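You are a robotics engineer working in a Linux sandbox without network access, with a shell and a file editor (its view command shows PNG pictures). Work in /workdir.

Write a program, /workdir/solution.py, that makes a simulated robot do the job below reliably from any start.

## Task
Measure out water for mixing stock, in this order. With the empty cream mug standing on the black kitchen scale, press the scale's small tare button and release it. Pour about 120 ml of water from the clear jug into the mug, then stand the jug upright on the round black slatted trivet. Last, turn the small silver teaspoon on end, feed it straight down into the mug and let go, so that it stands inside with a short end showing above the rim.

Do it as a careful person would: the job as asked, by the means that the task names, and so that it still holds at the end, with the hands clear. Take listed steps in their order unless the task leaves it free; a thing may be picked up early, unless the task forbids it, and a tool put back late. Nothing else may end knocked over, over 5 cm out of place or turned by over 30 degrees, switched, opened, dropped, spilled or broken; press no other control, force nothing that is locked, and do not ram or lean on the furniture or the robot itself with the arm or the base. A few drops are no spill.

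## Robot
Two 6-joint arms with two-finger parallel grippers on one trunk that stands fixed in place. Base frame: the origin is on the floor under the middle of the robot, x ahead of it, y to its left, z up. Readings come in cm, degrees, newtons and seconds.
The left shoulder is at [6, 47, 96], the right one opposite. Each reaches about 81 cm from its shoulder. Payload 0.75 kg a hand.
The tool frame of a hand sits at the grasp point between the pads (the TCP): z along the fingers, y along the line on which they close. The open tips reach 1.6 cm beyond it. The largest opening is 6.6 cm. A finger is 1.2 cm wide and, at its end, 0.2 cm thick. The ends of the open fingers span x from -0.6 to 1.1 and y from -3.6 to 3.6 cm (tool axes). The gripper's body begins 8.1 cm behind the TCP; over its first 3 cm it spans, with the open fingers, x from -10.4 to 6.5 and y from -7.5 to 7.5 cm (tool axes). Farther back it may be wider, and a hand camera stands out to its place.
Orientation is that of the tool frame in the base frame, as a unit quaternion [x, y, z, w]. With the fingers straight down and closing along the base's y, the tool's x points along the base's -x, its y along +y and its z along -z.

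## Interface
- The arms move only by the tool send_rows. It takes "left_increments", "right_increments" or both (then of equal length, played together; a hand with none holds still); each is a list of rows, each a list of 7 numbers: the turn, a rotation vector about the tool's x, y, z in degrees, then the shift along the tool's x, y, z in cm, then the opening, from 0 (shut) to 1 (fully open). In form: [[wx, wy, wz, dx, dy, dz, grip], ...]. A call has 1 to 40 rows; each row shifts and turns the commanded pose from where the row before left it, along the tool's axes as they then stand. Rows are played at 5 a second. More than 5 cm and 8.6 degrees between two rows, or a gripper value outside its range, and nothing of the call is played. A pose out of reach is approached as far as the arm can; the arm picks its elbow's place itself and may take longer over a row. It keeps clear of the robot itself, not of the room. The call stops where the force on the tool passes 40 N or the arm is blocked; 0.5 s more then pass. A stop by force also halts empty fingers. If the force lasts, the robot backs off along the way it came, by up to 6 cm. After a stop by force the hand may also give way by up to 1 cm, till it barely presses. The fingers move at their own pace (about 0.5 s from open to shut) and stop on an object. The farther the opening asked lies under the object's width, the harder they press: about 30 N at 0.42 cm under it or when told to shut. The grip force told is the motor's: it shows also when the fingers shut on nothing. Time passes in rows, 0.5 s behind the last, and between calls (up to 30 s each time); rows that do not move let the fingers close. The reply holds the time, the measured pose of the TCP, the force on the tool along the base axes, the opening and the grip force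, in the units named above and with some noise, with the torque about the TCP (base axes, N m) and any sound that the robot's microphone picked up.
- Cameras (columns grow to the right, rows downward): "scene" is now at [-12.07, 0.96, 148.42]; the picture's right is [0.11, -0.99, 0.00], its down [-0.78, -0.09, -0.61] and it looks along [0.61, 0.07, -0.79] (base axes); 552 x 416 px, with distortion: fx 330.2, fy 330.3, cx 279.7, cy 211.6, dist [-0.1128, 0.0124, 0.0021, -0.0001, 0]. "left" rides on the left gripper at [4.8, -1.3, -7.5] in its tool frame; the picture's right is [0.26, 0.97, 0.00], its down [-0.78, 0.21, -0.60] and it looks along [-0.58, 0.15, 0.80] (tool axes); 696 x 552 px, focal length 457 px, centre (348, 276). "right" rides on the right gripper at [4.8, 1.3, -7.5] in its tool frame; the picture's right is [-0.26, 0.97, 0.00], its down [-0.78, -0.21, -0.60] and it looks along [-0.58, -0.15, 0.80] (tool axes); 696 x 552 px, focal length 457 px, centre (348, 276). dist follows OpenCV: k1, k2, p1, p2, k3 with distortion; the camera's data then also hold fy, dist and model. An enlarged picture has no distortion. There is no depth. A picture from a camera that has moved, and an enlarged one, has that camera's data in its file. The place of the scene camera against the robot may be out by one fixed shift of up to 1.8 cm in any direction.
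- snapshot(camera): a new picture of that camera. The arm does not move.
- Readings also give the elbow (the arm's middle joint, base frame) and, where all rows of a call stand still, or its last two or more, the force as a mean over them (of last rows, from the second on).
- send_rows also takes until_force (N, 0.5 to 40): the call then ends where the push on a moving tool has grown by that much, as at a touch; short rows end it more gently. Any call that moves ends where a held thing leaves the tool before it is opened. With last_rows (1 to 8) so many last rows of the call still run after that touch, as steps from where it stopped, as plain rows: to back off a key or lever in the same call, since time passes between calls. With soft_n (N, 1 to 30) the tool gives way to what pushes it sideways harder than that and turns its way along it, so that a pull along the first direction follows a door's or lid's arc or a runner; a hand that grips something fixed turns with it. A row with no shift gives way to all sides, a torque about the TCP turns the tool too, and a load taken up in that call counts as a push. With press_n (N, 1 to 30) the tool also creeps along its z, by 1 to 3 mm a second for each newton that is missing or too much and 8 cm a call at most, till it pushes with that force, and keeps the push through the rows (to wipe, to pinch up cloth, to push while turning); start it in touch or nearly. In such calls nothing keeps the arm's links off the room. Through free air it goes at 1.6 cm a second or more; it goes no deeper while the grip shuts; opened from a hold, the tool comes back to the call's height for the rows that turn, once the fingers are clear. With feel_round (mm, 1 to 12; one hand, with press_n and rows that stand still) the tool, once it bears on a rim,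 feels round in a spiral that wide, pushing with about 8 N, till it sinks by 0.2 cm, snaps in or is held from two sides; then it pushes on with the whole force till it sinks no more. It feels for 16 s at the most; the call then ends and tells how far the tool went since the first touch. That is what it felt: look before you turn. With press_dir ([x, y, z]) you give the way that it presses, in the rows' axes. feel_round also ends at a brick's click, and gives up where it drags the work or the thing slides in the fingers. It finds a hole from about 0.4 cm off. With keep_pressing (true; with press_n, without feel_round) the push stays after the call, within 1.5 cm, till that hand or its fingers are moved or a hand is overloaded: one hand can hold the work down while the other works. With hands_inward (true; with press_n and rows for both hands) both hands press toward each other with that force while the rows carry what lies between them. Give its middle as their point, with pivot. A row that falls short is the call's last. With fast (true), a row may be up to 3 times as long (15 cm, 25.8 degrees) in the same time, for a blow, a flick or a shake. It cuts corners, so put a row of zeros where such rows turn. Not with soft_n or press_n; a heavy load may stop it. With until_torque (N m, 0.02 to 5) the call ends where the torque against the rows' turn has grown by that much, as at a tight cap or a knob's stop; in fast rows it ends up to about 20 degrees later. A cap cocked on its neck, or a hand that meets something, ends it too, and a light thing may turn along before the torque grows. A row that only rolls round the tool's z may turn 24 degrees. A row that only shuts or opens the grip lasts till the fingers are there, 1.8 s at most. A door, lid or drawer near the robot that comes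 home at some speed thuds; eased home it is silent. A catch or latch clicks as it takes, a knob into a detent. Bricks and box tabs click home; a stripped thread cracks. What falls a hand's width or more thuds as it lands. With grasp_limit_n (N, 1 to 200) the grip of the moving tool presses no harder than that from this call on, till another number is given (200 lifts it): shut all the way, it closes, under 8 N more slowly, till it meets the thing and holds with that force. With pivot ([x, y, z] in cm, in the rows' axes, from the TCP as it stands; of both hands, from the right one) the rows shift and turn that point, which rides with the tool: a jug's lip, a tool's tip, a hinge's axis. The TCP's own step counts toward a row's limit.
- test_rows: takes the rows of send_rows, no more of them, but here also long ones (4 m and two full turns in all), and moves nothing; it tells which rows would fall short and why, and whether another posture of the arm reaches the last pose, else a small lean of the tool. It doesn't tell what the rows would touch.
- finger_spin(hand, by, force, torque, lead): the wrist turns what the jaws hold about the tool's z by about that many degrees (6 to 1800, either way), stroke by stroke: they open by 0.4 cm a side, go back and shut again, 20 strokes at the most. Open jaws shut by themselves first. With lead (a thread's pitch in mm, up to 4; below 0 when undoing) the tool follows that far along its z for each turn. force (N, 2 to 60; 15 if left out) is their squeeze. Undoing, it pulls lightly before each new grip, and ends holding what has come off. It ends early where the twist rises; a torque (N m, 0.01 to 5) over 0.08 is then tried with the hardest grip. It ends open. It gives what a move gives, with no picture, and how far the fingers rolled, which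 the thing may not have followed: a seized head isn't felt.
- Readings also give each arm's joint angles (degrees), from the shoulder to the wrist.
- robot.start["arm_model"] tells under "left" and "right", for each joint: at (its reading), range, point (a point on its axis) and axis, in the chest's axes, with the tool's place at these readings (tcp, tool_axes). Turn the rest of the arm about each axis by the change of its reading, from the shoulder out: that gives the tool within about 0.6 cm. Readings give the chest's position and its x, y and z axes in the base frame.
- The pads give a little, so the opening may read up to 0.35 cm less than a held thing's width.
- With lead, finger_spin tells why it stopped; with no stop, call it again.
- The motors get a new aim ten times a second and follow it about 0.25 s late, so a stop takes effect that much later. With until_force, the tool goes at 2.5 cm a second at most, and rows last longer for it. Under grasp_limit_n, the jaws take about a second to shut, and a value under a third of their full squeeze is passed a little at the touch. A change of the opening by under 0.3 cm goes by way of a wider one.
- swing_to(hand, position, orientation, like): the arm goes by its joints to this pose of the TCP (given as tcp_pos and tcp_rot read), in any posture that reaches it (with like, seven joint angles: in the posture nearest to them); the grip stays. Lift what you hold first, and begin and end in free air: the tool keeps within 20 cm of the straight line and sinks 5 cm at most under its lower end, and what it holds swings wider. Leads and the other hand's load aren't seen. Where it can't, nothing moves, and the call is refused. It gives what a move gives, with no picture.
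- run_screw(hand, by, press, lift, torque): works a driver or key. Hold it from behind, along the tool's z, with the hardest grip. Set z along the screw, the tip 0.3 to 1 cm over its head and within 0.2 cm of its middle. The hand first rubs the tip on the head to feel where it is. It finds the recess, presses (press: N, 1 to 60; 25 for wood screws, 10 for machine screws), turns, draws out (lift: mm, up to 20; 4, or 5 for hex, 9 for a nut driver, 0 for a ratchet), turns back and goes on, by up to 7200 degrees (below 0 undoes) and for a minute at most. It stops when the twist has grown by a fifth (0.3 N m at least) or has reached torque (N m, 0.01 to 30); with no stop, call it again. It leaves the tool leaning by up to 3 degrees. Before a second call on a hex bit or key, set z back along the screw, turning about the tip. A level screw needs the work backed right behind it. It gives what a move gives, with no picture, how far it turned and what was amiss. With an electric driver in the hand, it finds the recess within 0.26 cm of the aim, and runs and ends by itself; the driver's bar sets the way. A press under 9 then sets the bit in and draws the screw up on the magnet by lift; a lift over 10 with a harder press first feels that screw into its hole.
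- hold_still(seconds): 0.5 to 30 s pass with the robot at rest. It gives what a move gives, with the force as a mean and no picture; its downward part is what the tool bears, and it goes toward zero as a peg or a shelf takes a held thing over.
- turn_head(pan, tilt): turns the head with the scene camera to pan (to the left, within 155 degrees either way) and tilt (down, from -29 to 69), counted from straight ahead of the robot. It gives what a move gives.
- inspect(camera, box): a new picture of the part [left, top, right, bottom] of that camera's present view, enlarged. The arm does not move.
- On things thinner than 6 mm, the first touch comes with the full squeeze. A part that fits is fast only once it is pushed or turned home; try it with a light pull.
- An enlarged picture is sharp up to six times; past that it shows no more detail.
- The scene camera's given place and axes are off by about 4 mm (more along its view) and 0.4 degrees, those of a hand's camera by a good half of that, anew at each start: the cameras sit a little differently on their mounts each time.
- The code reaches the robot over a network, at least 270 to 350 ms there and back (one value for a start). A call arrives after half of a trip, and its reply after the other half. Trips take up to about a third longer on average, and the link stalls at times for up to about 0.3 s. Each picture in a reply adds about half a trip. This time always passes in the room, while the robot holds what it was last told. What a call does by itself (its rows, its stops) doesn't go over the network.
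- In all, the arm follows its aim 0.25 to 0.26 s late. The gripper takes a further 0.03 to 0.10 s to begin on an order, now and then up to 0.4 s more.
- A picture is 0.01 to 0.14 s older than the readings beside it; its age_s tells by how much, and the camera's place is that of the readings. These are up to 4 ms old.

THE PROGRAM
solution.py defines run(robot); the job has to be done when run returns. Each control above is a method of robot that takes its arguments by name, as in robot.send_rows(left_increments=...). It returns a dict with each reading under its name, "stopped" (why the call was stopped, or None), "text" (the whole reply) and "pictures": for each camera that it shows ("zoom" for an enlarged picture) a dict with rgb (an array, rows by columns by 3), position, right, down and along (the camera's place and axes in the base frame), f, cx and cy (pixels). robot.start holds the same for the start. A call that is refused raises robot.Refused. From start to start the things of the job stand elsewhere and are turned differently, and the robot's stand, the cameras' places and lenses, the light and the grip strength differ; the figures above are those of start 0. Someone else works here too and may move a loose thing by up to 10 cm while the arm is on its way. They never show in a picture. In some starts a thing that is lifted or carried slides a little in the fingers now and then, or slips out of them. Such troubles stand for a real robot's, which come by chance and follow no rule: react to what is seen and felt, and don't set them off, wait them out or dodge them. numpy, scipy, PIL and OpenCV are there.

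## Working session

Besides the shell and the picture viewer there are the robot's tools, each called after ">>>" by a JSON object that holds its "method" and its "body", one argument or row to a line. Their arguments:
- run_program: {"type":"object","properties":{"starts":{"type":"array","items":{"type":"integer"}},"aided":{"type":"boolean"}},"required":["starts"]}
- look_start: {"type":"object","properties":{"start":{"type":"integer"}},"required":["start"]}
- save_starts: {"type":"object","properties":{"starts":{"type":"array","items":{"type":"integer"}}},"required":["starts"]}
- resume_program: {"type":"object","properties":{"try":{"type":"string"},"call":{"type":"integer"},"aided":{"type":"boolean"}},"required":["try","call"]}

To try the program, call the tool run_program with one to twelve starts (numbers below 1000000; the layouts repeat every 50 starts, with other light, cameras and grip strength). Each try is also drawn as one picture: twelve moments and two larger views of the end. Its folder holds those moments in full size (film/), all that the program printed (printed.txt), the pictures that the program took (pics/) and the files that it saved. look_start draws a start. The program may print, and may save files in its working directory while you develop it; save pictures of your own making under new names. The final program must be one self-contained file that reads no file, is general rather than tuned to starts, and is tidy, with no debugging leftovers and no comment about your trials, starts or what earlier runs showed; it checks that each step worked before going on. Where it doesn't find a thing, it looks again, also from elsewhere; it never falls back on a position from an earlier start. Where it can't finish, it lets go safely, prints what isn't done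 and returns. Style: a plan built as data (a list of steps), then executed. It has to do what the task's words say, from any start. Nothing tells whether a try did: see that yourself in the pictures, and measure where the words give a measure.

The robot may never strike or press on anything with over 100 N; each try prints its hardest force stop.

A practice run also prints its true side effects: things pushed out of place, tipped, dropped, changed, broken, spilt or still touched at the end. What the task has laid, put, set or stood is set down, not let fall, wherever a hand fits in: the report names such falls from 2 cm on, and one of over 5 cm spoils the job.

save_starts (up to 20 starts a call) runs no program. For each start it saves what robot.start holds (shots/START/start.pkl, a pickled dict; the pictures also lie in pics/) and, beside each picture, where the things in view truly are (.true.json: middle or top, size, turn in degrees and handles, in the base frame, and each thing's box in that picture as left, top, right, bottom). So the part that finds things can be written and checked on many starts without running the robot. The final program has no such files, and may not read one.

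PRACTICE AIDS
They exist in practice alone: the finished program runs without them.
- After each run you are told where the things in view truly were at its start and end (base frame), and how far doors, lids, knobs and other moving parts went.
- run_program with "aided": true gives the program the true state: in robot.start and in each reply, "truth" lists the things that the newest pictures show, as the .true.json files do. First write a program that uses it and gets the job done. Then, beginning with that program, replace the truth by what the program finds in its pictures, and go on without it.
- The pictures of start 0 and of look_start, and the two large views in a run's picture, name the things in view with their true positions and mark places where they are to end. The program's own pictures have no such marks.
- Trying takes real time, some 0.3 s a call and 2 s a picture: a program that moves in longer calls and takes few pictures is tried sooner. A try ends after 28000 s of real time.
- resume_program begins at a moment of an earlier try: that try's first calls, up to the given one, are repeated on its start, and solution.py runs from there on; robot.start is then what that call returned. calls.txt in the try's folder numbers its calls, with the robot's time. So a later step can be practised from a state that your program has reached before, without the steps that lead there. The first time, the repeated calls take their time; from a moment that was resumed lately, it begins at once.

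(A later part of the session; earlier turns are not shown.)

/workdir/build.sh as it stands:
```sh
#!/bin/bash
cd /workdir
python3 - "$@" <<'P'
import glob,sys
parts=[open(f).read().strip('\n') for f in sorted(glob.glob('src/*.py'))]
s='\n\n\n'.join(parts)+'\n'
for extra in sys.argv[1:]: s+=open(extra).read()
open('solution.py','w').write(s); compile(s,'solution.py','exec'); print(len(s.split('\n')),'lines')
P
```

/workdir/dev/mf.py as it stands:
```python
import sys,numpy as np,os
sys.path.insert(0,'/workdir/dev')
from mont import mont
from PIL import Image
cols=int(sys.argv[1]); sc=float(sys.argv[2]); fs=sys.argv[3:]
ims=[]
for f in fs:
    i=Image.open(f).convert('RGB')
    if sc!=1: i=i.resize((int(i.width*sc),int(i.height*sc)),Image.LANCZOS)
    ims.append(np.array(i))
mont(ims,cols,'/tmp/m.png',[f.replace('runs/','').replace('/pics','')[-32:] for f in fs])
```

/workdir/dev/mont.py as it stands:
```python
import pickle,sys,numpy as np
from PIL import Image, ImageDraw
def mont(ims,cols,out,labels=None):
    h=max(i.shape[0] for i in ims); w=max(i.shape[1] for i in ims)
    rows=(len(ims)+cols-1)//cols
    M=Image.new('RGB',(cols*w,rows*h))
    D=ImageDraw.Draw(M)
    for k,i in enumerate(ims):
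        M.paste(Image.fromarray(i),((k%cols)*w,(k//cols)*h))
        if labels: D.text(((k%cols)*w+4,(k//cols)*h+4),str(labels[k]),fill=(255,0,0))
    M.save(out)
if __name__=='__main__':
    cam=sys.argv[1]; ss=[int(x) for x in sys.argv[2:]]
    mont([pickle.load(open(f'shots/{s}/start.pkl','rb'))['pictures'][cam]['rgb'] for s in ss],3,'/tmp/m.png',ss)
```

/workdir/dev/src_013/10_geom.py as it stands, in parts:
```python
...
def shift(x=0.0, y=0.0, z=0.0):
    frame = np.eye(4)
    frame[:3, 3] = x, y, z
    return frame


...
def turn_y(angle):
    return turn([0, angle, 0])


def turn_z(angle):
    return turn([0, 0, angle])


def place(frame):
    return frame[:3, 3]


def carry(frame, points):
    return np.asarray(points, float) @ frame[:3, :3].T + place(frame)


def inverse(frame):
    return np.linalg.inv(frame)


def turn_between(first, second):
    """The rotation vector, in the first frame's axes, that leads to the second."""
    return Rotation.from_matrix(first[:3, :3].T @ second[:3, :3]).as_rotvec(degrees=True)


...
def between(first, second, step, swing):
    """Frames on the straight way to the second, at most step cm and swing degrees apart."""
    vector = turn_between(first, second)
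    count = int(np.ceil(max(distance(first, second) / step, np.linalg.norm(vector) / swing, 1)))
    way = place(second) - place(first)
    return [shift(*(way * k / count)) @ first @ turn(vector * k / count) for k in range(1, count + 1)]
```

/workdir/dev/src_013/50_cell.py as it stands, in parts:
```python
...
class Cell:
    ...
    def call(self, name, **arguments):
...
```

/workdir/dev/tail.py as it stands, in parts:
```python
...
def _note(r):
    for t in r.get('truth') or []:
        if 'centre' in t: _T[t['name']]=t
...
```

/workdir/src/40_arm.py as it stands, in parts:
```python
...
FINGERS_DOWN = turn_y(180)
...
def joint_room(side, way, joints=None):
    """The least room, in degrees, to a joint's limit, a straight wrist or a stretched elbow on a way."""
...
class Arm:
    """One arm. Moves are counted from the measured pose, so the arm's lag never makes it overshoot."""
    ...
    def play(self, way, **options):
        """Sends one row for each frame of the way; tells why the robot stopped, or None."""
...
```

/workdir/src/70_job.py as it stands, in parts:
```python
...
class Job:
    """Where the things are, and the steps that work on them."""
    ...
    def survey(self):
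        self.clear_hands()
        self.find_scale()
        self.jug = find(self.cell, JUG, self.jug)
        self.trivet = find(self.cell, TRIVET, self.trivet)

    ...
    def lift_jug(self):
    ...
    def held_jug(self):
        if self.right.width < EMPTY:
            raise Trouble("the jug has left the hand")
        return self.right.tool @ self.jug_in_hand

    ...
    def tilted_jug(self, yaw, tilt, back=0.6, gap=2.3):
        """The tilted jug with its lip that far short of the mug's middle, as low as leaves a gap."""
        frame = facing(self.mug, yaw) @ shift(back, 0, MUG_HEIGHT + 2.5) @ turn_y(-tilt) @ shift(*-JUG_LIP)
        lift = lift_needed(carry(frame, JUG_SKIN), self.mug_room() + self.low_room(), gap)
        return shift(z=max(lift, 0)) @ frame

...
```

```bash
cd /workdir && cat runs/014_start25/log.txt | cut -c1-260 | sed -n 1,110p; cat runs/014_start25/calls.txt | sed -n 40,75p | cut -c1-200
```

```text
[  0   0.0] === find the things
[  1   4.3]   left rows 18 pos [28.26, 45.18, 116.81] F [10.4, -1.8, 11.4] w 6.6 q [4.0, -21.4, 0.0, 90.6, 0.8, 111.7, 4.2]  
[  2   8.7]   right rows 18 pos [28.26, -45.14, 116.75] F [9.8, 1.9, 11.2] w 6.6 q [4.2, -21.5, 0.0, 90.8, 0.7, 111.5, 4.5]  
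[  5  10.2] fit#0 panel m=0.73 at [36.1  1.7 84.8] yaw -0 lean 0 moved [ 0.1 -0.3 -0.2] [ 0.   0.  -0.1]  | kitchen scale:[36.3, 2.0, 85.9] yaw -90.0 tilt 0 z [85.0, 86.8]
[  6  10.2] fit#1 mug m=0.53 at [37.9  1.7 86.8] yaw -0 lean 0 moved [-0.  0.  0.] [0. 0. 0.]  | mug:[38.1, 0.2, 91.5] yaw -90.0 tilt 0 z [86.8, 96.3]
[  9  15.1] fit#2 jug m=0.67 at [ 36.6 -21.   85. ] yaw 93 lean 0 moved [ 0.1 -0.   0. ] [ 0.   0.  -0.1] ctr [ 36.5 -19.3  92.2] | water jug:[36.4, -19.1, 92.2] yaw 93.0 tilt 0 z [85.0, 99.5]
[ 12  18.1] fit#3 trivet m=0.73 at [ 59.4 -15.1  85. ] yaw -12 lean 0 moved [ 0.4 -0.1  0. ] [0. 0. 0.]  | trivet:[59.5, -14.6, 85.9] yaw 82.0 tilt 0 z [85.0, 86.8]
[ 12  18.1] === tare the scale
[ 13  26.0]   right rows 29 pos [24.66, -3.6, 95.93] F [0.8, 2.8, 6.6] w 0.0 q [76.0, 19.8, 0.0, 85.5, -23.8, 70.4, 82.8]  
[ 14  27.1]   right rows 1 pos [24.73, -3.81, 95.17] F [-0.3, 3.5, 6.5] w 0.0 q [75.4, 20.0, 0.0, 86.5, -22.8, 69.3, 82.8]  
[ 15  27.1] fit#4 panel m=0.80 at [36.   2.1 85.3] yaw -1 lean 1 moved [-0.2  0.5  0. ] [ 0.8 -1.2 -0.8]  | kitchen scale:[36.3, 2.0, 85.9] yaw -90.0 tilt 0 z [85.0, 86.8]
[ 16  30.0]   right rows 5 pos [25.8, -3.41, 91.33] F [-0.6, 3.1, 7.2] w 0.0 q [74.5, 23.4, 0.0, 89.1, -24.6, 63.0, 85.8]  
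[ 17  30.0] fit#5 panel m=0.76 at [36.   2.  85.3] yaw -1 lean 1 moved [-0.1 -0.  -0. ] [-0.1 -0.  -0.3]  | kitchen scale:[36.3, 2.0, 85.9] yaw -90.0 tilt 0 z [85.0, 86.8]
[ 18  32.4]   right rows 2 pos [26.88, -3.33, 89.75] F [0.1, 3.5, 6.9] w 0.0 q [73.5, 25.3, 0.0, 89.3, -25.9, 60.7, 86.7]  
[ 19  37.3]   right rows 20 pos [26.95, -3.3, 88.6] F [-1.7, 2.6, 9.6] w 0.0 q [73.5, 26.2, 0.0, 90.3, -26.6, 58.9, 87.7]  
[ 20  39.7]   right rows 8 pos [23.67, -3.53, 97.12] F [0.4, -0.6, -8.2] w 0.0 q [77.4, 20.4, 0.0, 82.3, -23.7, 75.5, 84.5]  
[ 21  46.3]   right rows 29 pos [28.53, -45.7, 116.94] F [10.4, 2.8, 7.3] w 0.0 q [1.2, -21.4, 0.0, 90.3, 2.5, 111.2, 1.8]  
[ 22  46.3] fit#6 panel m=0.74 at [36.1  1.7 85. ] yaw -0 lean 0 moved [-0.  0.  0.] [0. 0. 0.]  | kitchen scale:[36.3, 2.0, 85.9] yaw -90.0 tilt 0 z [85.0, 86.8]
[ 23  46.3] fit#7 mug m=0.51 at [37.9  1.7 86.8] yaw -0 lean 0 moved [0. 0. 0.] [0. 0. 0.]  | mug:[38.1, 0.2, 91.5] yaw -90.0 tilt 0 z [86.8, 96.3]
[ 24  46.3] weigh 0
[ 24  46.3] === turn the jug's handle towards the hand
[ 25  46.3] fit#8 jug m=0.68 at [ 36.5 -21.   85. ] yaw 93 lean 0 moved [ 0.1 -0.   0. ] [ 0.   0.  -0.1] ctr [ 36.4 -19.3  92.2] | water jug:[36.4, -19.1, 92.2] yaw 93.0 tilt 0 z [85.0, 99.5]
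[ 26  56.1]   right rows 22 pos [35.66, -12.19, 105.6] F [1.7, 1.8, 7.0] w 6.6 q [49.8, 20.0, 0.0, 63.4, -0.4, 96.4, 136.2]  
[ 27  57.1]   right rows 1 pos [35.82, -12.21, 104.71] F [1.4, 2.6, 6.0] w 6.6 q [49.5, 20.1, 0.0, 65.0, -0.2, 94.8, 136.3]  
[ 28  58.1]   right rows 1 pos [35.96, -12.24, 104.45] F [-7.7, -8.3, -3.4] w 6.6 q [49.2, 20.4, 0.0, 65.1, 0.0, 94.7, 136.1]  
[ 29  59.2]   right rows 1 pos [36.14, -12.35, 104.67] F [-13.7, -15.3, -9.7] w 6.6 q [48.8, 20.5, 0.0, 64.5, 0.4, 95.1, 135.8]  
[ 30  59.2] fit#9 jug m=0.71 at [ 36.5 -20.1  85.1] yaw 91 lean 1 moved [0.1 0.7 0.2] [-1.  -0.6 -2.1] ctr [ 36.4 -18.5  92.3] | water jug:[36.4, -19.1, 92.2] yaw 93.0 tilt 0 z [85.0, 99.5]
[ 31  61.7]   right rows 4 pos [36.43, -11.56, 101.91] F [2.2, 1.6, 6.3] w 6.6 q [49.4, 20.8, 0.0, 69.4, -0.1, 88.4, 138.1]  
[ 32  62.7]   right rows 1 pos [36.25, -11.59, 101.16] F [4.4, 3.7, 6.0] w 6.6 q [49.7, 20.8, 0.0, 70.8, -0.4, 87.4, 138.9]  
[ 33  63.7]   right rows 1 pos [36.15, -11.51, 101.15] F [3.7, 2.4, 3.5] w 6.6 q [49.8, 20.8, 0.0, 70.8, -0.4, 87.4, 138.9]  
[ 34  63.7] fit#10 jug m=0.71 at [ 36.5 -20.   85.2] yaw 91 lean 1 moved [-0.1  0.   0.1] [-0.1 -0.2  0.1] ctr [ 36.3 -18.5  92.4] | water jug:[36.4, -19.1, 92.2] yaw 93.0 tilt 0 z [85.0, 99.5]
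[ 35  66.2]   right rows 4 pos [35.86, -11.54, 98.26] F [5.8, 5.6, 5.4] w 4.49 q [50.0, 20.8, 0.0, 76.3, -0.2, 81.8, 138.7]  
[ 36  67.2]   right rows 1 pos [35.86, -11.54, 98.21] F [-6.7, -6.8, 0.4] w 4.49 q [50.0, 20.8, 0.0, 76.4, -0.2, 81.7, 138.6]  
[ 37  68.2]   right rows 1 pos [36.16, -11.41, 98.08] F [-0.1, 0.3, 4.9] w 4.49 q [49.7, 21.0, 0.0, 76.4, 0.0, 80.9, 138.4]  
[ 38  69.9]   right rows 3 pos [36.17, -11.39, 98.06] F [-2.3, -0.7, 5.0] w 2.18 q [49.7, 21.0, 0.0, 76.4, 0.1, 80.9, 138.4]  
[ 39  78.8]   right rows 40 pos [32.36, -28.41, 98.24] F [-12.3, -8.4, -4.0] w 2.18 q [35.0, -3.8, 0.0, 109.5, 0.2, 76.0, -29.7]  
[ 40  80.1]   right rows 2 pos [33.41, -28.98, 98.19] F [-12.2, -8.9, -3.9] w 2.18 q [33.4, -2.8, 0.0, 108.4, -0.1, 76.0, -39.0]  
[ 41  82.5]   right rows 3 pos [33.49, -28.99, 98.19] F [3.7, 1.1, 2.7] w 4.49 q [33.4, -2.7, 0.0, 108.3, -0.3, 76.1, -39.3]  
[ 42  85.0]   right rows 8 pos [33.9, -28.49, 109.03] F [-4.0, -1.8, -7.7] w 4.49 q [33.5, -2.8, 0.0, 87.6, 0.2, 97.7, -39.8]  
[ 43  89.0]   right rows 16 pos [28.29, -45.22, 117.35] F [9.5, 2.5, 6.1] w 4.49 q [4.0, -21.7, 0.0, 89.7, 0.7, 111.8, 4.0]  
[ 44  89.0] fit#11 jug m=0.62 at [ 36.  -20.8  85. ] yaw -107 lean 0 moved [ 0.1 -0.   0. ] [0.  0.  0.6] ctr [ 35.5 -22.3  92.2] | water jug:[35.5, -21.8, 92.2] yaw -107.0 tilt 0 z [85.0, 99.5]
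[ 44  89.0] === lift the jug
[ 45  96.8]   right rows 25 pos [22.48, -25.12, 98.16] F [-0.2, 1.9, 5.0] w 6.6 q [93.5, 2.0, 0.0, 134.3, -63.0, 91.4, 140.4]  
[ 46  97.8]   right rows 1 pos [22.5, -25.08, 97.69] F [-1.8, 0.9, 5.7] w 6.6 q [93.5, 2.4, 0.0, 134.7, -63.0, 90.4, 140.5]  
[ 47  97.8] fit#12 jug m=0.64 at [ 35.9 -20.   84.8] yaw -105 lean 1 moved [ 0.2  0.7 -0.2] [0.6 0.  2.6] ctr [ 35.4 -21.6  92.1] | water jug:[35.5, -21.8, 92.2] yaw -107.0 tilt 0 z [85.0, 99.5]
[ 48 100.7]   right rows 6 pos [27.18, -27.79, 95.28] F [-0.7, 12.2, -6.6] w 6.6 q [83.4, 2.1, 0.0, 142.7, -72.9, 80.6, 143.1]  
[ 49 101.8]   right rows 1 pos [27.3, -27.77, 95.78] F [-1.4, 8.3, -7.7] w 6.6 q [83.2, 0.7, 0.0, 142.8, -73.3, 80.3, 143.0]  
[ 50 101.8] fit#13 jug m=0.61 at [ 35.9 -20.   85. ] yaw -104 lean 1 moved [-0.  -0.1  0.1] [-0.1  0.7  0.1] ctr [ 35.4 -21.7  92.2] | water jug:[35.5, -21.8, 92.2] yaw -107.0 tilt 0 z [85.0, 99.5]
[ 51 104.3]   right rows 3 pos [30.1, -28.57, 95.52] F [-0.6, 3.2, 5.0] w 3.2 q [76.2, 0.5, 0.0, 143.8, -79.2, 76.0, 144.9]  
[ 52 105.3]   right rows 1 pos [30.16, -28.64, 95.0] F [0.2, 2.4, 6.1] w 3.2 q [76.1, 1.7, 0.0, 144.1, -79.7, 75.7, 145.6]  
[ 53 107.2]   right rows 5 pos [34.01, -29.77, 93.38] F [-4.4, -3.6, 5.7] w 3.2 q [66.5, 5.4, 0.0, 144.3, -89.0, 70.2, 148.5]  
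[ 54 108.2]   right rows 1 pos [34.14, -29.79, 93.38] F [-5.2, -7.1, 1.5] w 3.2 q [66.2, 5.5, 0.0, 144.2, -89.1, 70.2, 148.5]  
[ 55 109.2]   right rows 1 pos [34.21, -29.62, 93.5] F [-3.5, -8.7, -0.7] w 3.2 q [66.2, 5.5, 0.0, 143.6, -88.6, 70.2, 147.7]  
[ 56 110.8]   right rows 3 pos [34.21, -29.57, 93.51] F [-4.7, -5.4, -0.3] w 0.51 q [66.2, 5.5, 0.0, 143.4, -88.4, 70.2, 148.1]  
[ 57 113.1]   right rows 7 pos [34.1, -29.98, 96.04] F [3.8, 9.0, -14.4] w 0.48 q [65.9, -0.8, 0.0, 143.6, -86.7, 69.7, 142.2]  
[ 58 113.1] fit#14 jug m=0.71 at [ 34.9 -21.4  87.2] yaw -106 lean 4 moved [-0.3  0.2  0.3] [-1.9 -4.5  0.5] ctr [ 34.9 -22.6  94.5] | water jug:[35.2, -22.2, 94.3] yaw -106.0 tilt 4 z [86.4, 102.2]
[ 58 113.1] fit#15 jug m=0.72 at [ 34.8 -21.4  87.3] yaw -107 lean 5 moved [-0.5  0.3  0.5] [-2.1 -5.  -0.1] ctr [ 34.7 -22.6  94.7] | water jug:[35.2, -22.2, 94.3] yaw -106.0 tilt 4 z [86.4, 102.2]
[ 58 113.1] === pour 120 ml into the mug
[ 59 113.1] fit#16 panel m=0.74 at [36.1  1.7 85. ] yaw -0 lean 0 moved [-0. -0.  0.] [ 0.  0. -0.]  | kitchen scale:[36.3, 2.0, 85.9] yaw -90.0 tilt 0 z [85.0, 86.8]
[ 60 113.1] fit#17 mug m=0.50 at [37.9  1.7 86.8] yaw -0 lean 0 moved [0. 0. 0.] [0. 0. 0.]  | mug:[38.1, 0.2, 91.5] yaw -90.0 tilt 0 z [86.8, 96.3]
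[ 61 122.7]   right rows 28 pos [41.79, -16.03, 112.07] F [-5.5, -13.3, -8.8] w 0.44 q [61.0, -1.1, 0.0, 108.9, -85.0, 54.8, 71.7]  
[ 62 122.7] weigh 0
[ 63 122.7] weigh 0
[ 64 122.7] fit#18 mug m=0.54 at [37.9  1.7 86.8] yaw -90 lean 0 moved [-0.  0.  0.] [0. 0. 0.]  | mug:[38.1, 0.2, 91.5] yaw -90.0 tilt 0 z [86.8, 96.3]
[ 65 122.7] fit#19 jug m=0.54 at [ 38.8 -14.4  99.4] yaw -80 lean 35 moved [-0.5 -0.7 -0.8] [-5.   0.4  0.8] ctr [ 38.9 -11.6 106.3] | water jug:[39.4, -11.3, 105.8] yaw -79.0 tilt 34 z [94.4, 117.2]
[ 65 122.7] fit#20 jug m=0.57 at [ 38.7 -14.5  99.3] yaw -79 lean 35 moved [-0.  -0.7 -0.9] [-8.3 -0.   1.2] ctr [ 39.2 -11.6 106.1] | water jug:[39.4, -11.3, 105.8] yaw -79.0 tilt 34 z [94.4, 117.2]
[ 66 127.5]   right rows 5 pos [42.7, -13.79, 110.07] F [-3.6, -10.4, -4.5] w 0.44 q [61.5, 4.6, 0.0, 108.7, -93.6, 55.6, 74.4]  
[ 67 127.5] weigh 0
[ 68 127.5] fit#21 mug m=0.54 at [37.9  1.7 86.8] yaw -90 lean 0 moved [ 0. -0.  0.] [0. 0. 0.]  | mug:[38.1, 0.2, 91.5] yaw -90.0 tilt 0 z [86.8, 96.3]
[ 69 127.5] fit#22 jug m=0.68 at [ 40.6 -13.7  97. ] yaw -80 lean 42 moved [ 0.3  0.  -0.1] [-2.7 -0.4 -0.2] ctr [ 40.3 -10.2 103.5] | water jug:[40.7, -9.9, 103.1] yaw -79.0 tilt 41 z [91.7, 114.4]
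[ 69 127.5] fit#23 jug m=0.68 at [ 40.8 -13.7  96.7] yaw -79 lean 41 moved [ 0.7  0.  -0.4] [-2.8 -0.   0.8] ctr [ 40.6 -10.2 103.3] | water jug:[40.7, -9.9, 103.1] yaw -79.0 tilt 41 z [91.7, 114.4]
[ 70 131.5]   right rows 3 pos [42.25, -12.98, 110.66] F [0.9, -0.1, 1.8] w 0.44 q [62.5, 4.9, 0.0, 109.2, -97.7, 56.2, 74.2]  
[ 71 131.5] weigh 0
[ 72 131.5] fit#24 mug m=0.56 at [37.9  1.7 86.8] yaw -90 lean 0 moved [-0. -0.  0.] [0. 0. 0.]  | mug:[38.1, 0.2, 91.5] yaw -90.0 tilt 0 z [86.8, 96.3]
[ 73 131.5] fit#25 jug m=0.69 at [ 40.8 -13.7  97.3] yaw -80 lean 45 moved [ 0.1 -0.1 -0.1] [-0.3  0.   0.2] ctr [ 40.2  -9.8 103.7] | water jug:[40.5, -9.6, 103.3] yaw -79.0 tilt 44 z [92.0, 114.5]
[ 73 131.5] fit#26 jug m=0.68 at [ 41.  -13.7  97.2] yaw -79 lean 45 moved [ 0.3 -0.1 -0.3] [-0.3  0.2  1. ] ctr [ 40.3  -9.8 103.5] | water jug:[40.5, -9.6, 103.3] yaw -79.0 tilt 44 z [92.0, 114.5]
[ 74 135.3]   right rows 3 pos [41.9, -12.69, 110.17] F [-2.0, -7.2, -3.3] w 0.44 q [63.4, 5.6, 0.0, 109.3, -97.7, 57.6, 70.9]  
[ 75 135.3] weigh 0
[ 76 135.3] fit#27 mug m=0.52 at [37.9  1.7 86.8] yaw -90 lean 0 moved [-0.  0.  0.] [0. 0. 0.]  | mug:[38.1, 0.2, 91.5] yaw -90.0 tilt 0 z [86.8, 96.3]
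[ 77 135.3] fit#28 jug m=0.68 at [ 40.6 -14.4  96.9] yaw -80 lean 49 moved [ 0. -0. -0.] [-0.1  0.3 -0. ] ctr [ 39.9 -10.1 102.9] | water jug:[40.2, -9.8, 102.5] yaw -79.0 tilt 48 z [91.2, 113.8]
[ 77 135.3] fit#29 jug m=0.68 at [ 40.7 -14.4  96.9] yaw -79 lean 49 moved [ 0.1 -0.  -0.1] [0.  0.3 0.4] ctr [ 39.9 -10.1 102.9] | water jug:[40.2, -9.8, 102.5] yaw -79.0 tilt 48 z [91.2, 113.8]
[ 78 139.3]   right rows 2 pos [41.8, -12.27, 110.36] F [-5.6, -13.4, -5.5] w 0.44 q [63.8, 6.0, 0.0, 108.5, -97.5, 57.8, 68.0]  
[ 79 139.3] weigh 0
[ 80 140.8]   right rows 1 pos [41.9, -12.02, 110.7] F [-5.2, -15.4, -6.2] w 0.44 q [63.9, 6.6, 0.0, 107.2, -97.0, 58.5, 65.9]  
[ 81 140.8] weigh 0
[ 82 142.3]   right rows 1 pos [41.86, -11.82, 110.64] F [-4.9, -16.1, -7.1] w 0.44 q [64.2, 6.9, 0.0, 106.9, -96.8, 58.7, 65.3]  
[ 83 142.3] weigh 0
[ 84 143.8]   right rows 1 pos [41.88, -11.66, 110.7] F [-6.0, -9.5, -5.8] w 0.44 q [64.2, 7.1, 0.0, 106.5, -96.6, 58.6, 63.7]  
[ 85 143.8] weigh 0
[ 86 145.4]   right rows 1 pos [41.81, -11.63, 110.67] F [-5.6, -14.5, -6.0] w 0.44 q [64.4, 7.2, 0.0, 106.4, -96.6, 59.0, 63.4]  
[ 87 145.4] weigh 0
[ 88 146.9]   right rows 1 pos [41.79, -11.31, 110.91] F [-5.7, -15.3, -6.5] w 0.44 q [64.7, 7.6, 0.0, 105.6, -96.6, 59.5, 62.0]  
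[ 89 146.9] weigh 0
[ 90 148.3]   right rows 1 pos [41.73, -11.25, 110.97] F [-4.2, -8.8, -5.4] w 0.44 q [64.8, 7.7, 0.0, 105.5, -96.6, 59.6, 61.5]  
[ 91 148.3] weigh 0
[ 92 149.9]   right rows 1 pos [41.69, -11.06, 110.88] F [-5.3, -14.6, -7.2] w 0.44 q [65.0, 8.1, 0.0, 105.1, -96.3, 59.8, 59.9]  
[ 93 149.9] weigh 0
[ 94 151.4]   right rows 1 pos [41.73, -10.95, 111.0] F [-5.0, -15.2, -6.7] w 0.44 q [65.0, 8.2, 0.0, 104.7, -96.2, 59.8, 59.6]  
[ 95 151.4] weigh 12
[ 96 151.4] weigh 13
[ 97 151.4] weigh 14
[ 98 154.1]   right rows 1 pos [41.66, -10.71, 111.03] F [-3.4, -14.7, -6.2] w 0.44 q [65.3, 8.5, 0.0, 104.1, -95.8, 60.1, 57.8]  
[ 99 154.1] weigh 18
[100 154.1] weigh 23
[101 154.1] weigh 27
[102 154.1] weigh 30
[103 157.2]   right rows 1 pos [41.61, -10.63, 111.14] F [-3.3, -10.8, -4.7] w 0.44 q [65.5, 8.6, 0.0, 104.0, -96.0, 60.5, 57.8]  
[104 157.2] weigh 37
[105 157.2] weigh 40
[106 157.2] weigh 43
40 80.1 s send_rows
41 82.5 s send_rows
42 85.0 s send_rows
43 89.0 s send_rows
44 89.3 s inspect
45 96.8 s send_rows
46 97.8 s send_rows
47 98.1 s snapshot
48 100.7 s send_rows
49 101.8 s send_rows
50 102.1 s snapshot
51 104.3 s send_rows
52 105.3 s send_rows
53 107.2 s send_rows
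54 108.2 s send_rows
55 109.2 s send_rows
56 110.8 s send_rows
57 113.1 s send_rows
58 113.4 s inspect
59 114.7 s inspect
60 115.6 s inspect
61 122.7 s send_rows
62 123.0 s inspect
63 123.6 s inspect
64 124.1 s inspect
65 124.9 s inspect
66 127.5 s send_rows
67 127.9 s inspect
68 128.4 s inspect
69 129.1 s inspect
70 131.5 s send_rows
71 131.8 s inspect
72 132.3 s inspect
73 133.1 s inspect
74 135.3 s send_rows
75 135.7 s inspect
```

```bash
cd /workdir && cat runs/018_start25/printed.txt | cut -c1-400; ls runs/018_start25 runs/018_start25/pics runs/014_start25/pics
```

```text
0.34 [  49.4   -0.6  131.7 -112.5   42.1  120.9] [40.1, -16.2, 96.4] -80.0 18 [[41.5, -23.6, 99.3]] [-0.6 -0.  -0.9] ([1.8, 0.5, -16.2], [-0.35, -0.09, 0.23], 33.4)
0.34 [  50.8   -1.2  129.5 -108.    42.8  114.3] [40.1, -15.7, 97.4] -80.0 19 [[41.4, -23.0, 100.6]] [-0.6 -0.1 -0.9] ([3.3, -0.2, -16.6], [-0.35, 0.03, 0.4], 33.3)
0.34 [  52.2   -1.6  127.2 -103.5   43.7  107.9] [40.0, -15.2, 98.4] -80.0 21 [[41.3, -22.3, 101.8]] [-0.6 -0.2 -0.9] ([2.4, 0.6, -15.0], [-0.33, 0.02, 0.4], 32.9)
0.34 [ 53.5  -2.  125.  -99.7  44.9 102.1] [39.9, -14.7, 99.3] -81.0 23 [[41.2, -21.8, 103.0]] [-0.6 -0.3 -1. ] ([2.2, 0.5, -15.2], [-0.3, -0.06, 0.4], 32.7)
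1.84 [ 54.4  -2.2 122.6 -96.4  45.6  96.3] [39.3, -14.1, 100.7] -79.0 26 [[40.9, -21.1, 104.3]] [-1.1 -0.2 -0.6] ([2.7, -3.0, -13.3], [-0.11, -0.18, 0.54], 5.2)
0.34 [ 55.8  -2.6 120.  -93.   47.1  90.8] [39.2, -13.6, 101.6] -79.0 27 [[40.8, -20.5, 105.5]] [-1.  -0.3 -1. ] ([0.8, -1.9, -14.7], [-0.26, -0.15, 0.43], 32.8)
0.34 [ 56.8  -2.6 117.3 -90.3  48.6  85.4] [39.1, -13.2, 102.8] -79.0 29 [[40.7, -19.9, 106.9]] [-1.1 -0.4 -1. ] ([-0.2, -3.8, -12.4], [-0.26, -0.17, 0.48], 32.8)
0.34 [ 58.   -2.6 115.2 -88.8  50.4  82. ] [39.0, -12.8, 103.8] -79.0 30 [[40.5, -19.4, 108.1]] [-1.1 -0.5 -1.1] ([-3.7, -8.9, -11.7], [-0.2, -0.22, 0.4], 33.0)
0.34 [ 59.   -2.6 113.2 -87.5  51.6  78.6] [38.8, -12.3, 104.8] -79.0 31 [[40.3, -18.9, 109.3]] [-1.1 -0.5 -1.1] ([-5.3, -13.5, -9.3], [-0.21, -0.2, 0.41], 33.0)
0.34 [ 60.1  -1.8 110.8 -85.7  53.5  74.6] [38.7, -11.8, 105.4] -79.0 33 [[40.1, -18.2, 110.1]] [-1.1 -0.5 -1.1] ([-4.9, -13.3, -9.7], [-0.19, -0.25, 0.41], 32.8)
0.34 [ 61.   -1.  108.8 -85.1  54.9  71.6] [38.6, -11.4, 105.8] -79.0 35 [[40.0, -17.6, 110.7]] [-1.1 -0.6 -1.2] ([-5.2, -12.8, -9.9], [-0.22, -0.22, 0.42], 33.5)
runs/014_start25/pics:
000_left.json
000_left.png
000_right.json
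000_right.png
000_scene.json
000_scene.png
005_scene.json
005_scene.png
006_zoom.json
006_zoom.png
007_zoom.json
007_zoom.png
009_scene.json
009_scene.png
010_zoom.json
010_zoom.png
012_scene.json
012_scene.png
013_zoom.json
013_zoom.png
017_right.json
017_right.png
019_right.json
019_right.png
027_zoom.json
027_zoom.png
028_zoom.json
028_zoom.png
029_zoom.json
029_zoom.png
030_zoom.json
030_zoom.png
036_right.json
036_right.png
041_right.json
041_right.png
054_zoom.json
054_zoom.png
058_right.json
058_right.png
061_right.json
061_right.png
071_zoom.json
071_zoom.png
072_zoom.json
072_zoom.png
074_zoom.json
074_zoom.png
077_zoom.json
077_zoom.png
078_zoom.json
078_zoom.png
079_zoom.json
079_zoom.png
080_zoom.json
080_zoom.png
082_zoom.json
082_zoom.png
083_zoom.json
083_zoom.png
084_zoom.json
084_zoom.png
087_zoom.json
087_zoom.png
088_zoom.json
088_zoom.png
089_zoom.json
089_zoom.png
091_zoom.json
091_zoom.png
092_zoom.json
092_zoom.png
093_zoom.json
093_zoom.png
096_zoom.json
096_zoom.png
098_zoom.json
098_zoom.png
100_zoom.json
100_zoom.png
102_zoom.json
102_zoom.png
104_zoom.json
104_zoom.png
107_zoom.json
107_zoom.png
109_zoom.json
109_zoom.png
111_zoom.json
111_zoom.png
113_zoom.json
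113_zoom.png
114_zoom.json
114_zoom.png
115_zoom.json
115_zoom.png
117_zoom.json
117_zoom.png
118_zoom.json
118_zoom.png
120_zoom.json
120_zoom.png
121_zoom.json
121_zoom.png
123_zoom.json
123_zoom.png
124_zoom.json
124_zoom.png
125_zoom.json
125_zoom.png
126_zoom.json
126_zoom.png
127_zoom.json
127_zoom.png
129_zoom.json
129_zoom.png
130_zoom.json
130_zoom.png
131_zoom.json
131_zoom.png
132_zoom.json
132_zoom.png
135_zoom.json
135_zoom.png
136_zoom.json
136_zoom.png
137_zoom.json
137_zoom.png
138_zoom.json
138_zoom.png
139_zoom.json
139_zoom.png
140_zoom.json
140_zoom.png
141_zoom.json
141_zoom.png
142_zoom.json
142_zoom.png
143_zoom.json
143_zoom.png
145_zoom.json
145_zoom.png
146_zoom.json
146_zoom.png
148_zoom.json
148_zoom.png
149_zoom.json
149_zoom.png
152_zoom.json
152_zoom.png
153_zoom.json
153_zoom.png
155_zoom.json
155_zoom.png
156_zoom.json
156_zoom.png
159_zoom.json
159_zoom.png
163_zoom.json
163_zoom.png
164_zoom.json
164_zoom.png
173_zoom.json
173_zoom.png
174_zoom.json
174_zoom.png
175_zoom.json
175_zoom.png
176_zoom.json
176_zoom.png
178_scene.json
178_scene.png
179_zoom.json
179_zoom.png
180_zoom.json
180_zoom.png
183_left.json
183_left.png
187_left.json
187_left.png
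195_zoom.json
195_zoom.png
196_zoom.json
196_zoom.png
200_zoom.json
200_zoom.png
201_zoom.json
201_zoom.png
203_zoom.json
203_zoom.png
206_zoom.json
206_zoom.png
208_zoom.json
208_zoom.png
210_zoom.json
210_zoom.png
212_zoom.json
212_zoom.png
214_zoom.json
214_zoom.png
216_zoom.json
216_zoom.png
218_zoom.json
218_zoom.png
220_zoom.json
220_zoom.png
222_zoom.json
222_zoom.png
225_zoom.json
225_zoom.png
227_zoom.json
227_zoom.png
233_zoom.json
233_zoom.png

runs/018_start25:
calls.txt
film
film.png
log.txt
pics
printed.txt
solution.py

runs/018_start25/pics:
077_zoom.json
077_zoom.png
081_zoom.json
081_zoom.png
083_zoom.json
083_zoom.png
085_zoom.json
085_zoom.png
087_zoom.json
087_zoom.png
089_zoom.json
089_zoom.png
092_zoom.json
092_zoom.png
094_zoom.json
094_zoom.png
096_zoom.json
096_zoom.png
098_zoom.json
098_zoom.png
101_zoom.json
101_zoom.png
103_zoom.json
103_zoom.png
```

View /workdir/runs/014_start3/film.png

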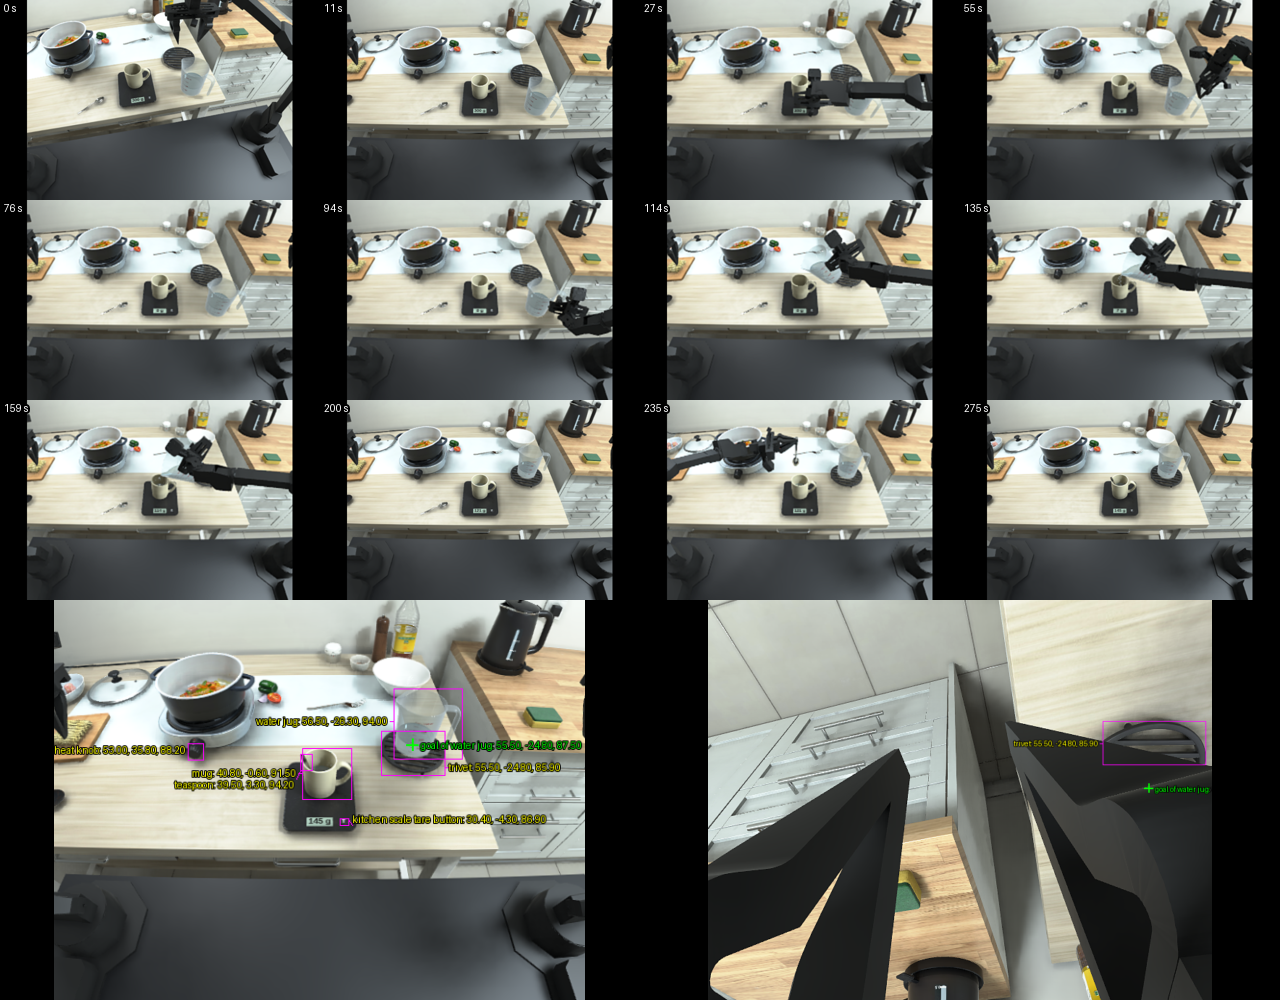

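```bash
cd /workdir && cat > dev/exp.py <<'E'

DEPTH,HEIGHT=2.2,9.0
JUG_BAR=np.array([9.65,0,HEIGHT])
JUG_GRIP = shift(*JUG_BAR) @ turn_z(90) @ turn_y(-72) @ FINGERS_DOWN @ shift(z=DEPTH)
def run(robot):
    j=Job(robot); _state['cell']=j.cell; _note(robot.start)
    j.survey(); j.lift_jug()
    robot.snapshot(camera='right')
    st=lambda yaw:[j.tilted_jug(yaw,t,b,3.5) for t,b in ((0,13),(15,8),(28,3),(36,0.6))]
    yaw=max(range(-100,-59,5),key=lambda yaw:min(joint_room("right",[x@JUG_GRIP for x in st(yaw)+[j.tilted_jug(yaw,t) for t in(55,68)]]),15)-abs(yaw+78)/8)
    S=st(yaw); W=[j.held_jug()]
    for s in S: W+=between(W[-1],s,1.2,2.5)
    W=[w@inverse(j.jug_in_hand) for w in W]
    for k in range(0,len(W)-1,3):
        r=j.cell.call('send_rows',right_increments=[[*map(float,turn_between(a,b)),*map(float,place(inverse(a)@b)),0] for a,b in zip(W[k:k+3],W[k+1:k+4])])
        f=r['time_s'],r['right_grip_force']
        r=robot.inspect(camera='scene',box=[220,90,440,255])
        t=[t for t in r.get('truth',[]) if t['name']=='water jug'][0]
        print(j.right.width,t['centre'],t['yaw'],t['tilt'],carry(inverse(j.right.tool),t['centre']),f)
E
./build.sh dev/tail.py dev/exp.py
```

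```text
1306 lines
```

>>> {"method": "resume_program", "body": {
  "try": "014_start25",
  "call": 44,
  "aided": true
}}

```text
start 25: the program ran to its end; ended at 144 s after 44 calls; force stops 0; side effects: spilled 18 ml or g; water jug is still touched; something was spilt; picture: runs/019_start25/film.png
truly, at the start (base frame, cm): kitchen scale tare button middle [27.7, -3.5, 86.9], slid to -0.0 (shut 0.0, open 0.2); water jug middle [36.4, -19.1, 92.2], turned 93.0 degrees; mug middle [38.1, 0.2, 91.5], turned -90.0 degrees; trivet middle [59.5, -14.6, 85.9], turned 82.0 degrees; teaspoon middle [37.7, 21.9, 85.7], turned -22.0 degrees; kitchen scale middle [36.3, 2.0, 85.9], turned -90.0 degrees
truly, at the end (base frame, cm): kitchen scale tare button middle [27.7, -3.5, 86.9], slid to -0.0 (shut 0.0, open 0.2); water jug middle [39.5, -11.7, 105.8], turned -78.0 degrees; mug middle [38.1, 0.2, 91.5], turned -90.0 degrees; trivet middle [59.5, -14.6, 85.9], turned 82.0 degrees; teaspoon middle [37.7, 21.9, 85.7], turned -22.0 degrees; kitchen scale middle [36.3, 2.0, 85.9], turned -90.0 degrees; heat knob middle [53.0, 40.8, 88.2], turned to -0.0 degrees (shut 0.0, open -250.0); fork middle [74.8, -3.0, 86.1], turned -82.0 degrees
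truly, parts that move: kitchen scale tare button slides from 0 (shut) to 2 (open) mm: -0 at the start, -0 to 2 on the way, -0 at the end; heat knob turns from 0 (shut) to -250 (open) degrees: -0 at the start, -0 to -0 on the way, -0 at the end; packet drawer slides from 0 (shut) to 330 (open) mm: 0 at the start, 0 to 0 on the way, 0 at the end
0.41 [37.6, -21.8, 94.5] -100.0 3 [ 1.6  7.7 -0.5] (125.9, 32.8)
0.44 [39.0, -21.0, 95.0] -93.0 2 [ 1.6  7.7 -0.5] (127.8, 33.1)
0.44 [40.2, -20.4, 95.7] -86.0 1 [ 1.6  7.8 -0.5] (129.8, 32.6)
0.44 [41.5, -19.6, 96.2] -79.0 2 [ 1.5  7.7 -0.5] (131.9, 32.9)
0.44 [41.3, -18.2, 95.4] -79.0 7 [ 1.6  7.7 -0.5] (133.8, 32.7)
0.44 [41.0, -16.7, 95.9] -79.0 15 [ 1.6  7.6 -0.5] (135.7, 33.3)
0.44 [40.8, -15.1, 98.8] -79.0 21 [ 1.7  7.6 -0.6] (137.6, 32.9)
0.41 [40.0, -13.8, 101.5] -77.0 27 [ 2.6  7.6 -0.9] (139.5, 32.2)
0.37 [39.7, -12.5, 104.4] -78.0 31 [ 2.6  7.6 -1. ] (141.4, 32.8)
0.37 [39.5, -11.7, 105.7] -78.0 35 [ 2.8  7.6 -0.9] (143.1, 33.5)
```

```bash
cd /workdir && sed -i 's/^DEPTH,HEIGHT=.*/DEPTH,HEIGHT=1.5,11.2/' dev/exp.py && ./build.sh dev/tail.py dev/exp.py; ls runs/019_start25/pics | grep png | tr '\n' ' '
```

```text
1306 lines
056_zoom.png 059_scene.png 060_zoom.png 061_zoom.png 063_scene.png 064_zoom.png 066_scene.png 067_zoom.png 071_right.png 074_right.png 083_zoom.png 084_right.png 086_zoom.png 088_zoom.png 091_zoom.png 093_zoom.png 095_zoom.png 097_zoom.png 100_zoom.png 102_zoom.png 104_zoom.png 106_zoom.png 
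```

>>> {"method": "resume_program", "body": {
  "try": "014_start25",
  "call": 44,
  "aided": true
}}

```text
start 25: the program ran to its end; ended at 145 s after 44 calls; force stops 0; side effects: water jug is still touched; picture: runs/020_start25/film.png
truly, at the start (base frame, cm): kitchen scale tare button middle [27.7, -3.5, 86.9], slid to -0.0 (shut 0.0, open 0.2); water jug middle [36.4, -19.1, 92.2], turned 93.0 degrees; mug middle [38.1, 0.2, 91.5], turned -90.0 degrees; trivet middle [59.5, -14.6, 85.9], turned 82.0 degrees; teaspoon middle [37.7, 21.9, 85.7], turned -22.0 degrees; kitchen scale middle [36.3, 2.0, 85.9], turned -90.0 degrees
truly, at the end (base frame, cm): kitchen scale tare button middle [27.7, -3.5, 86.9], slid to -0.0 (shut 0.0, open 0.2); water jug middle [39.9, -11.4, 106.2], turned -80.0 degrees; mug middle [38.1, 0.2, 91.5], turned -90.0 degrees; trivet middle [59.5, -14.6, 85.9], turned 82.0 degrees; teaspoon middle [37.7, 21.9, 85.7], turned -22.0 degrees; kitchen scale middle [36.3, 2.0, 85.9], turned -90.0 degrees; heat knob middle [53.0, 40.8, 88.2], turned to -0.0 degrees (shut 0.0, open -250.0); fork middle [74.8, -3.0, 86.1], turned -82.0 degrees
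truly, parts that move: kitchen scale tare button slides from 0 (shut) to 2 (open) mm: -0 at the start, -0 to -0 on the way, -0 at the end; heat knob turns from 0 (shut) to -250 (open) degrees: -0 at the start, -0 to -0 on the way, -0 at the end; packet drawer slides from 0 (shut) to 330 (open) mm: 0 at the start, 0 to 0 on the way, 0 at the end
0.61 [37.6, -21.8, 94.7] -98.0 0 [3.4 7.8 0.5] (127.0, 33.1)
0.61 [39.2, -20.9, 95.1] -91.0 1 [3.3 7.8 0.5] (129.0, 33.5)
0.61 [40.5, -21.3, 94.1] -84.0 13 [4.8 6.7 0.8] (131.0, 33.1)
0.65 [41.5, -19.3, 96.1] -79.0 7 [3.5 7.6 0.5] (132.9, 33.6)
0.65 [41.1, -17.8, 96.5] -79.0 13 [3.7 7.5 0.4] (134.8, 33.2)
0.65 [40.9, -16.4, 97.8] -79.0 19 [3.7 7.5 0.5] (136.7, 33.4)
0.65 [40.6, -14.8, 100.4] -79.0 25 [3.7 7.5 0.4] (138.6, 32.9)
0.65 [40.2, -13.4, 104.1] -80.0 30 [3.8 7.4 0.3] (140.5, 32.8)
0.65 [39.9, -11.9, 105.7] -80.0 35 [4.  7.5 0.4] (142.4, 32.9)
0.65 [39.9, -11.4, 106.1] -80.0 37 [4.  7.5 0.4] (143.9, 32.8)
```

```bash
cd /workdir && python3 dev/mf.py 3 0.62 runs/018_start25/pics/{087,089,092}_zoom.png runs/020_start25/pics/$(ls runs/020_start25/pics | grep zoom.png | tail -8 | head -1) runs/019_start25/pics/084_right.png runs/020_start25/pics/$(ls runs/020_start25/pics | grep right.png | tail -1)
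```

```text
(no output)
```

View /tmp/m.png

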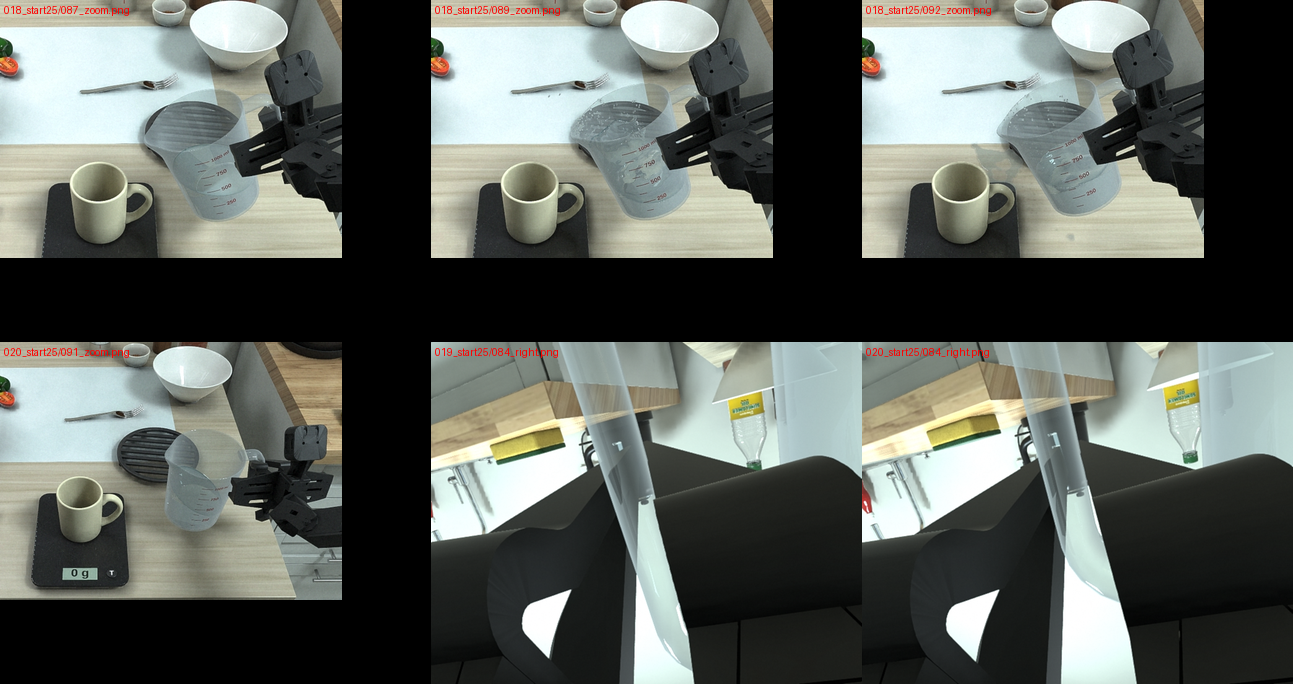

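```bash
cd /workdir && sed -i 's/^DEPTH,HEIGHT=.*/DEPTH,HEIGHT=2.2,9.0/' dev/exp.py && cat >> dev/exp.py <<'E'
def _grip(self, opening):
    self.opening = opening
    self.play([self.tool] * 8, grasp_limit_n=26)
Arm.grip=_grip
E
./build.sh dev/tail.py dev/exp.py
```

```text
1310 lines
```

>>> {"method": "resume_program", "body": {
  "try": "014_start25",
  "call": 44,
  "aided": true
}}

```text
start 25: the program ran to its end; ended at 147 s after 44 calls; force stops 0; side effects: water jug is still touched; water jug does not stay where it was left; picture: runs/021_start25/film.png
truly, at the start (base frame, cm): kitchen scale tare button middle [27.7, -3.5, 86.9], slid to -0.0 (shut 0.0, open 0.2); water jug middle [36.4, -19.1, 92.2], turned 93.0 degrees; mug middle [38.1, 0.2, 91.5], turned -90.0 degrees; trivet middle [59.5, -14.6, 85.9], turned 82.0 degrees; teaspoon middle [37.7, 21.9, 85.7], turned -22.0 degrees; kitchen scale middle [36.3, 2.0, 85.9], turned -90.0 degrees
truly, at the end (base frame, cm): kitchen scale tare button middle [27.7, -3.5, 86.9], slid to -0.0 (shut 0.0, open 0.2); water jug middle [39.9, -11.4, 105.6], turned -80.0 degrees; mug middle [38.1, 0.2, 91.5], turned -90.0 degrees; trivet middle [59.5, -14.6, 85.9], turned 82.0 degrees; teaspoon middle [37.7, 21.9, 85.7], turned -22.0 degrees; kitchen scale middle [36.3, 2.0, 85.9], turned -90.0 degrees; heat knob middle [53.0, 40.8, 88.2], turned to -0.0 degrees (shut 0.0, open -250.0); fork middle [74.8, -3.0, 86.1], turned -82.0 degrees
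truly, parts that move: kitchen scale tare button slides from 0 (shut) to 2 (open) mm: -0 at the start, -0 to -0 on the way, -0 at the end; heat knob turns from 0 (shut) to -250 (open) degrees: -0 at the start, -0 to -0 on the way, -0 at the end; packet drawer slides from 0 (shut) to 330 (open) mm: 0 at the start, 0 to 0 on the way, 0 at the end
0.44 [37.4, -22.0, 93.4] -99.0 7 [ 2.7  7.5 -0.3] (128.5, 33.1)
0.48 [39.0, -21.1, 94.1] -93.0 2 [ 2.6  7.6 -0.1] (130.6, 33.5)
0.48 [40.2, -20.4, 94.9] -86.0 2 [ 2.4  7.7 -0.1] (132.6, 33.1)
0.48 [41.6, -19.5, 95.5] -79.0 3 [ 2.3  7.6 -0.1] (134.5, 33.6)
0.48 [41.3, -18.1, 94.8] -79.0 8 [ 2.5  7.6 -0.1] (136.5, 33.2)
0.48 [41.1, -16.9, 95.1] -79.0 15 [ 2.5  7.5 -0.1] (138.4, 33.4)
0.48 [40.8, -15.2, 98.1] -79.0 21 [ 2.6  7.5 -0.2] (140.3, 32.9)
0.48 [40.5, -13.6, 101.1] -78.0 26 [ 2.6  7.5 -0.2] (142.2, 32.8)
0.48 [40.2, -12.3, 104.1] -79.0 31 [ 2.6  7.5 -0.2] (144.1, 32.9)
0.48 [39.9, -11.4, 105.6] -80.0 35 [ 2.8  7.5 -0.3] (145.9, 32.8)
```

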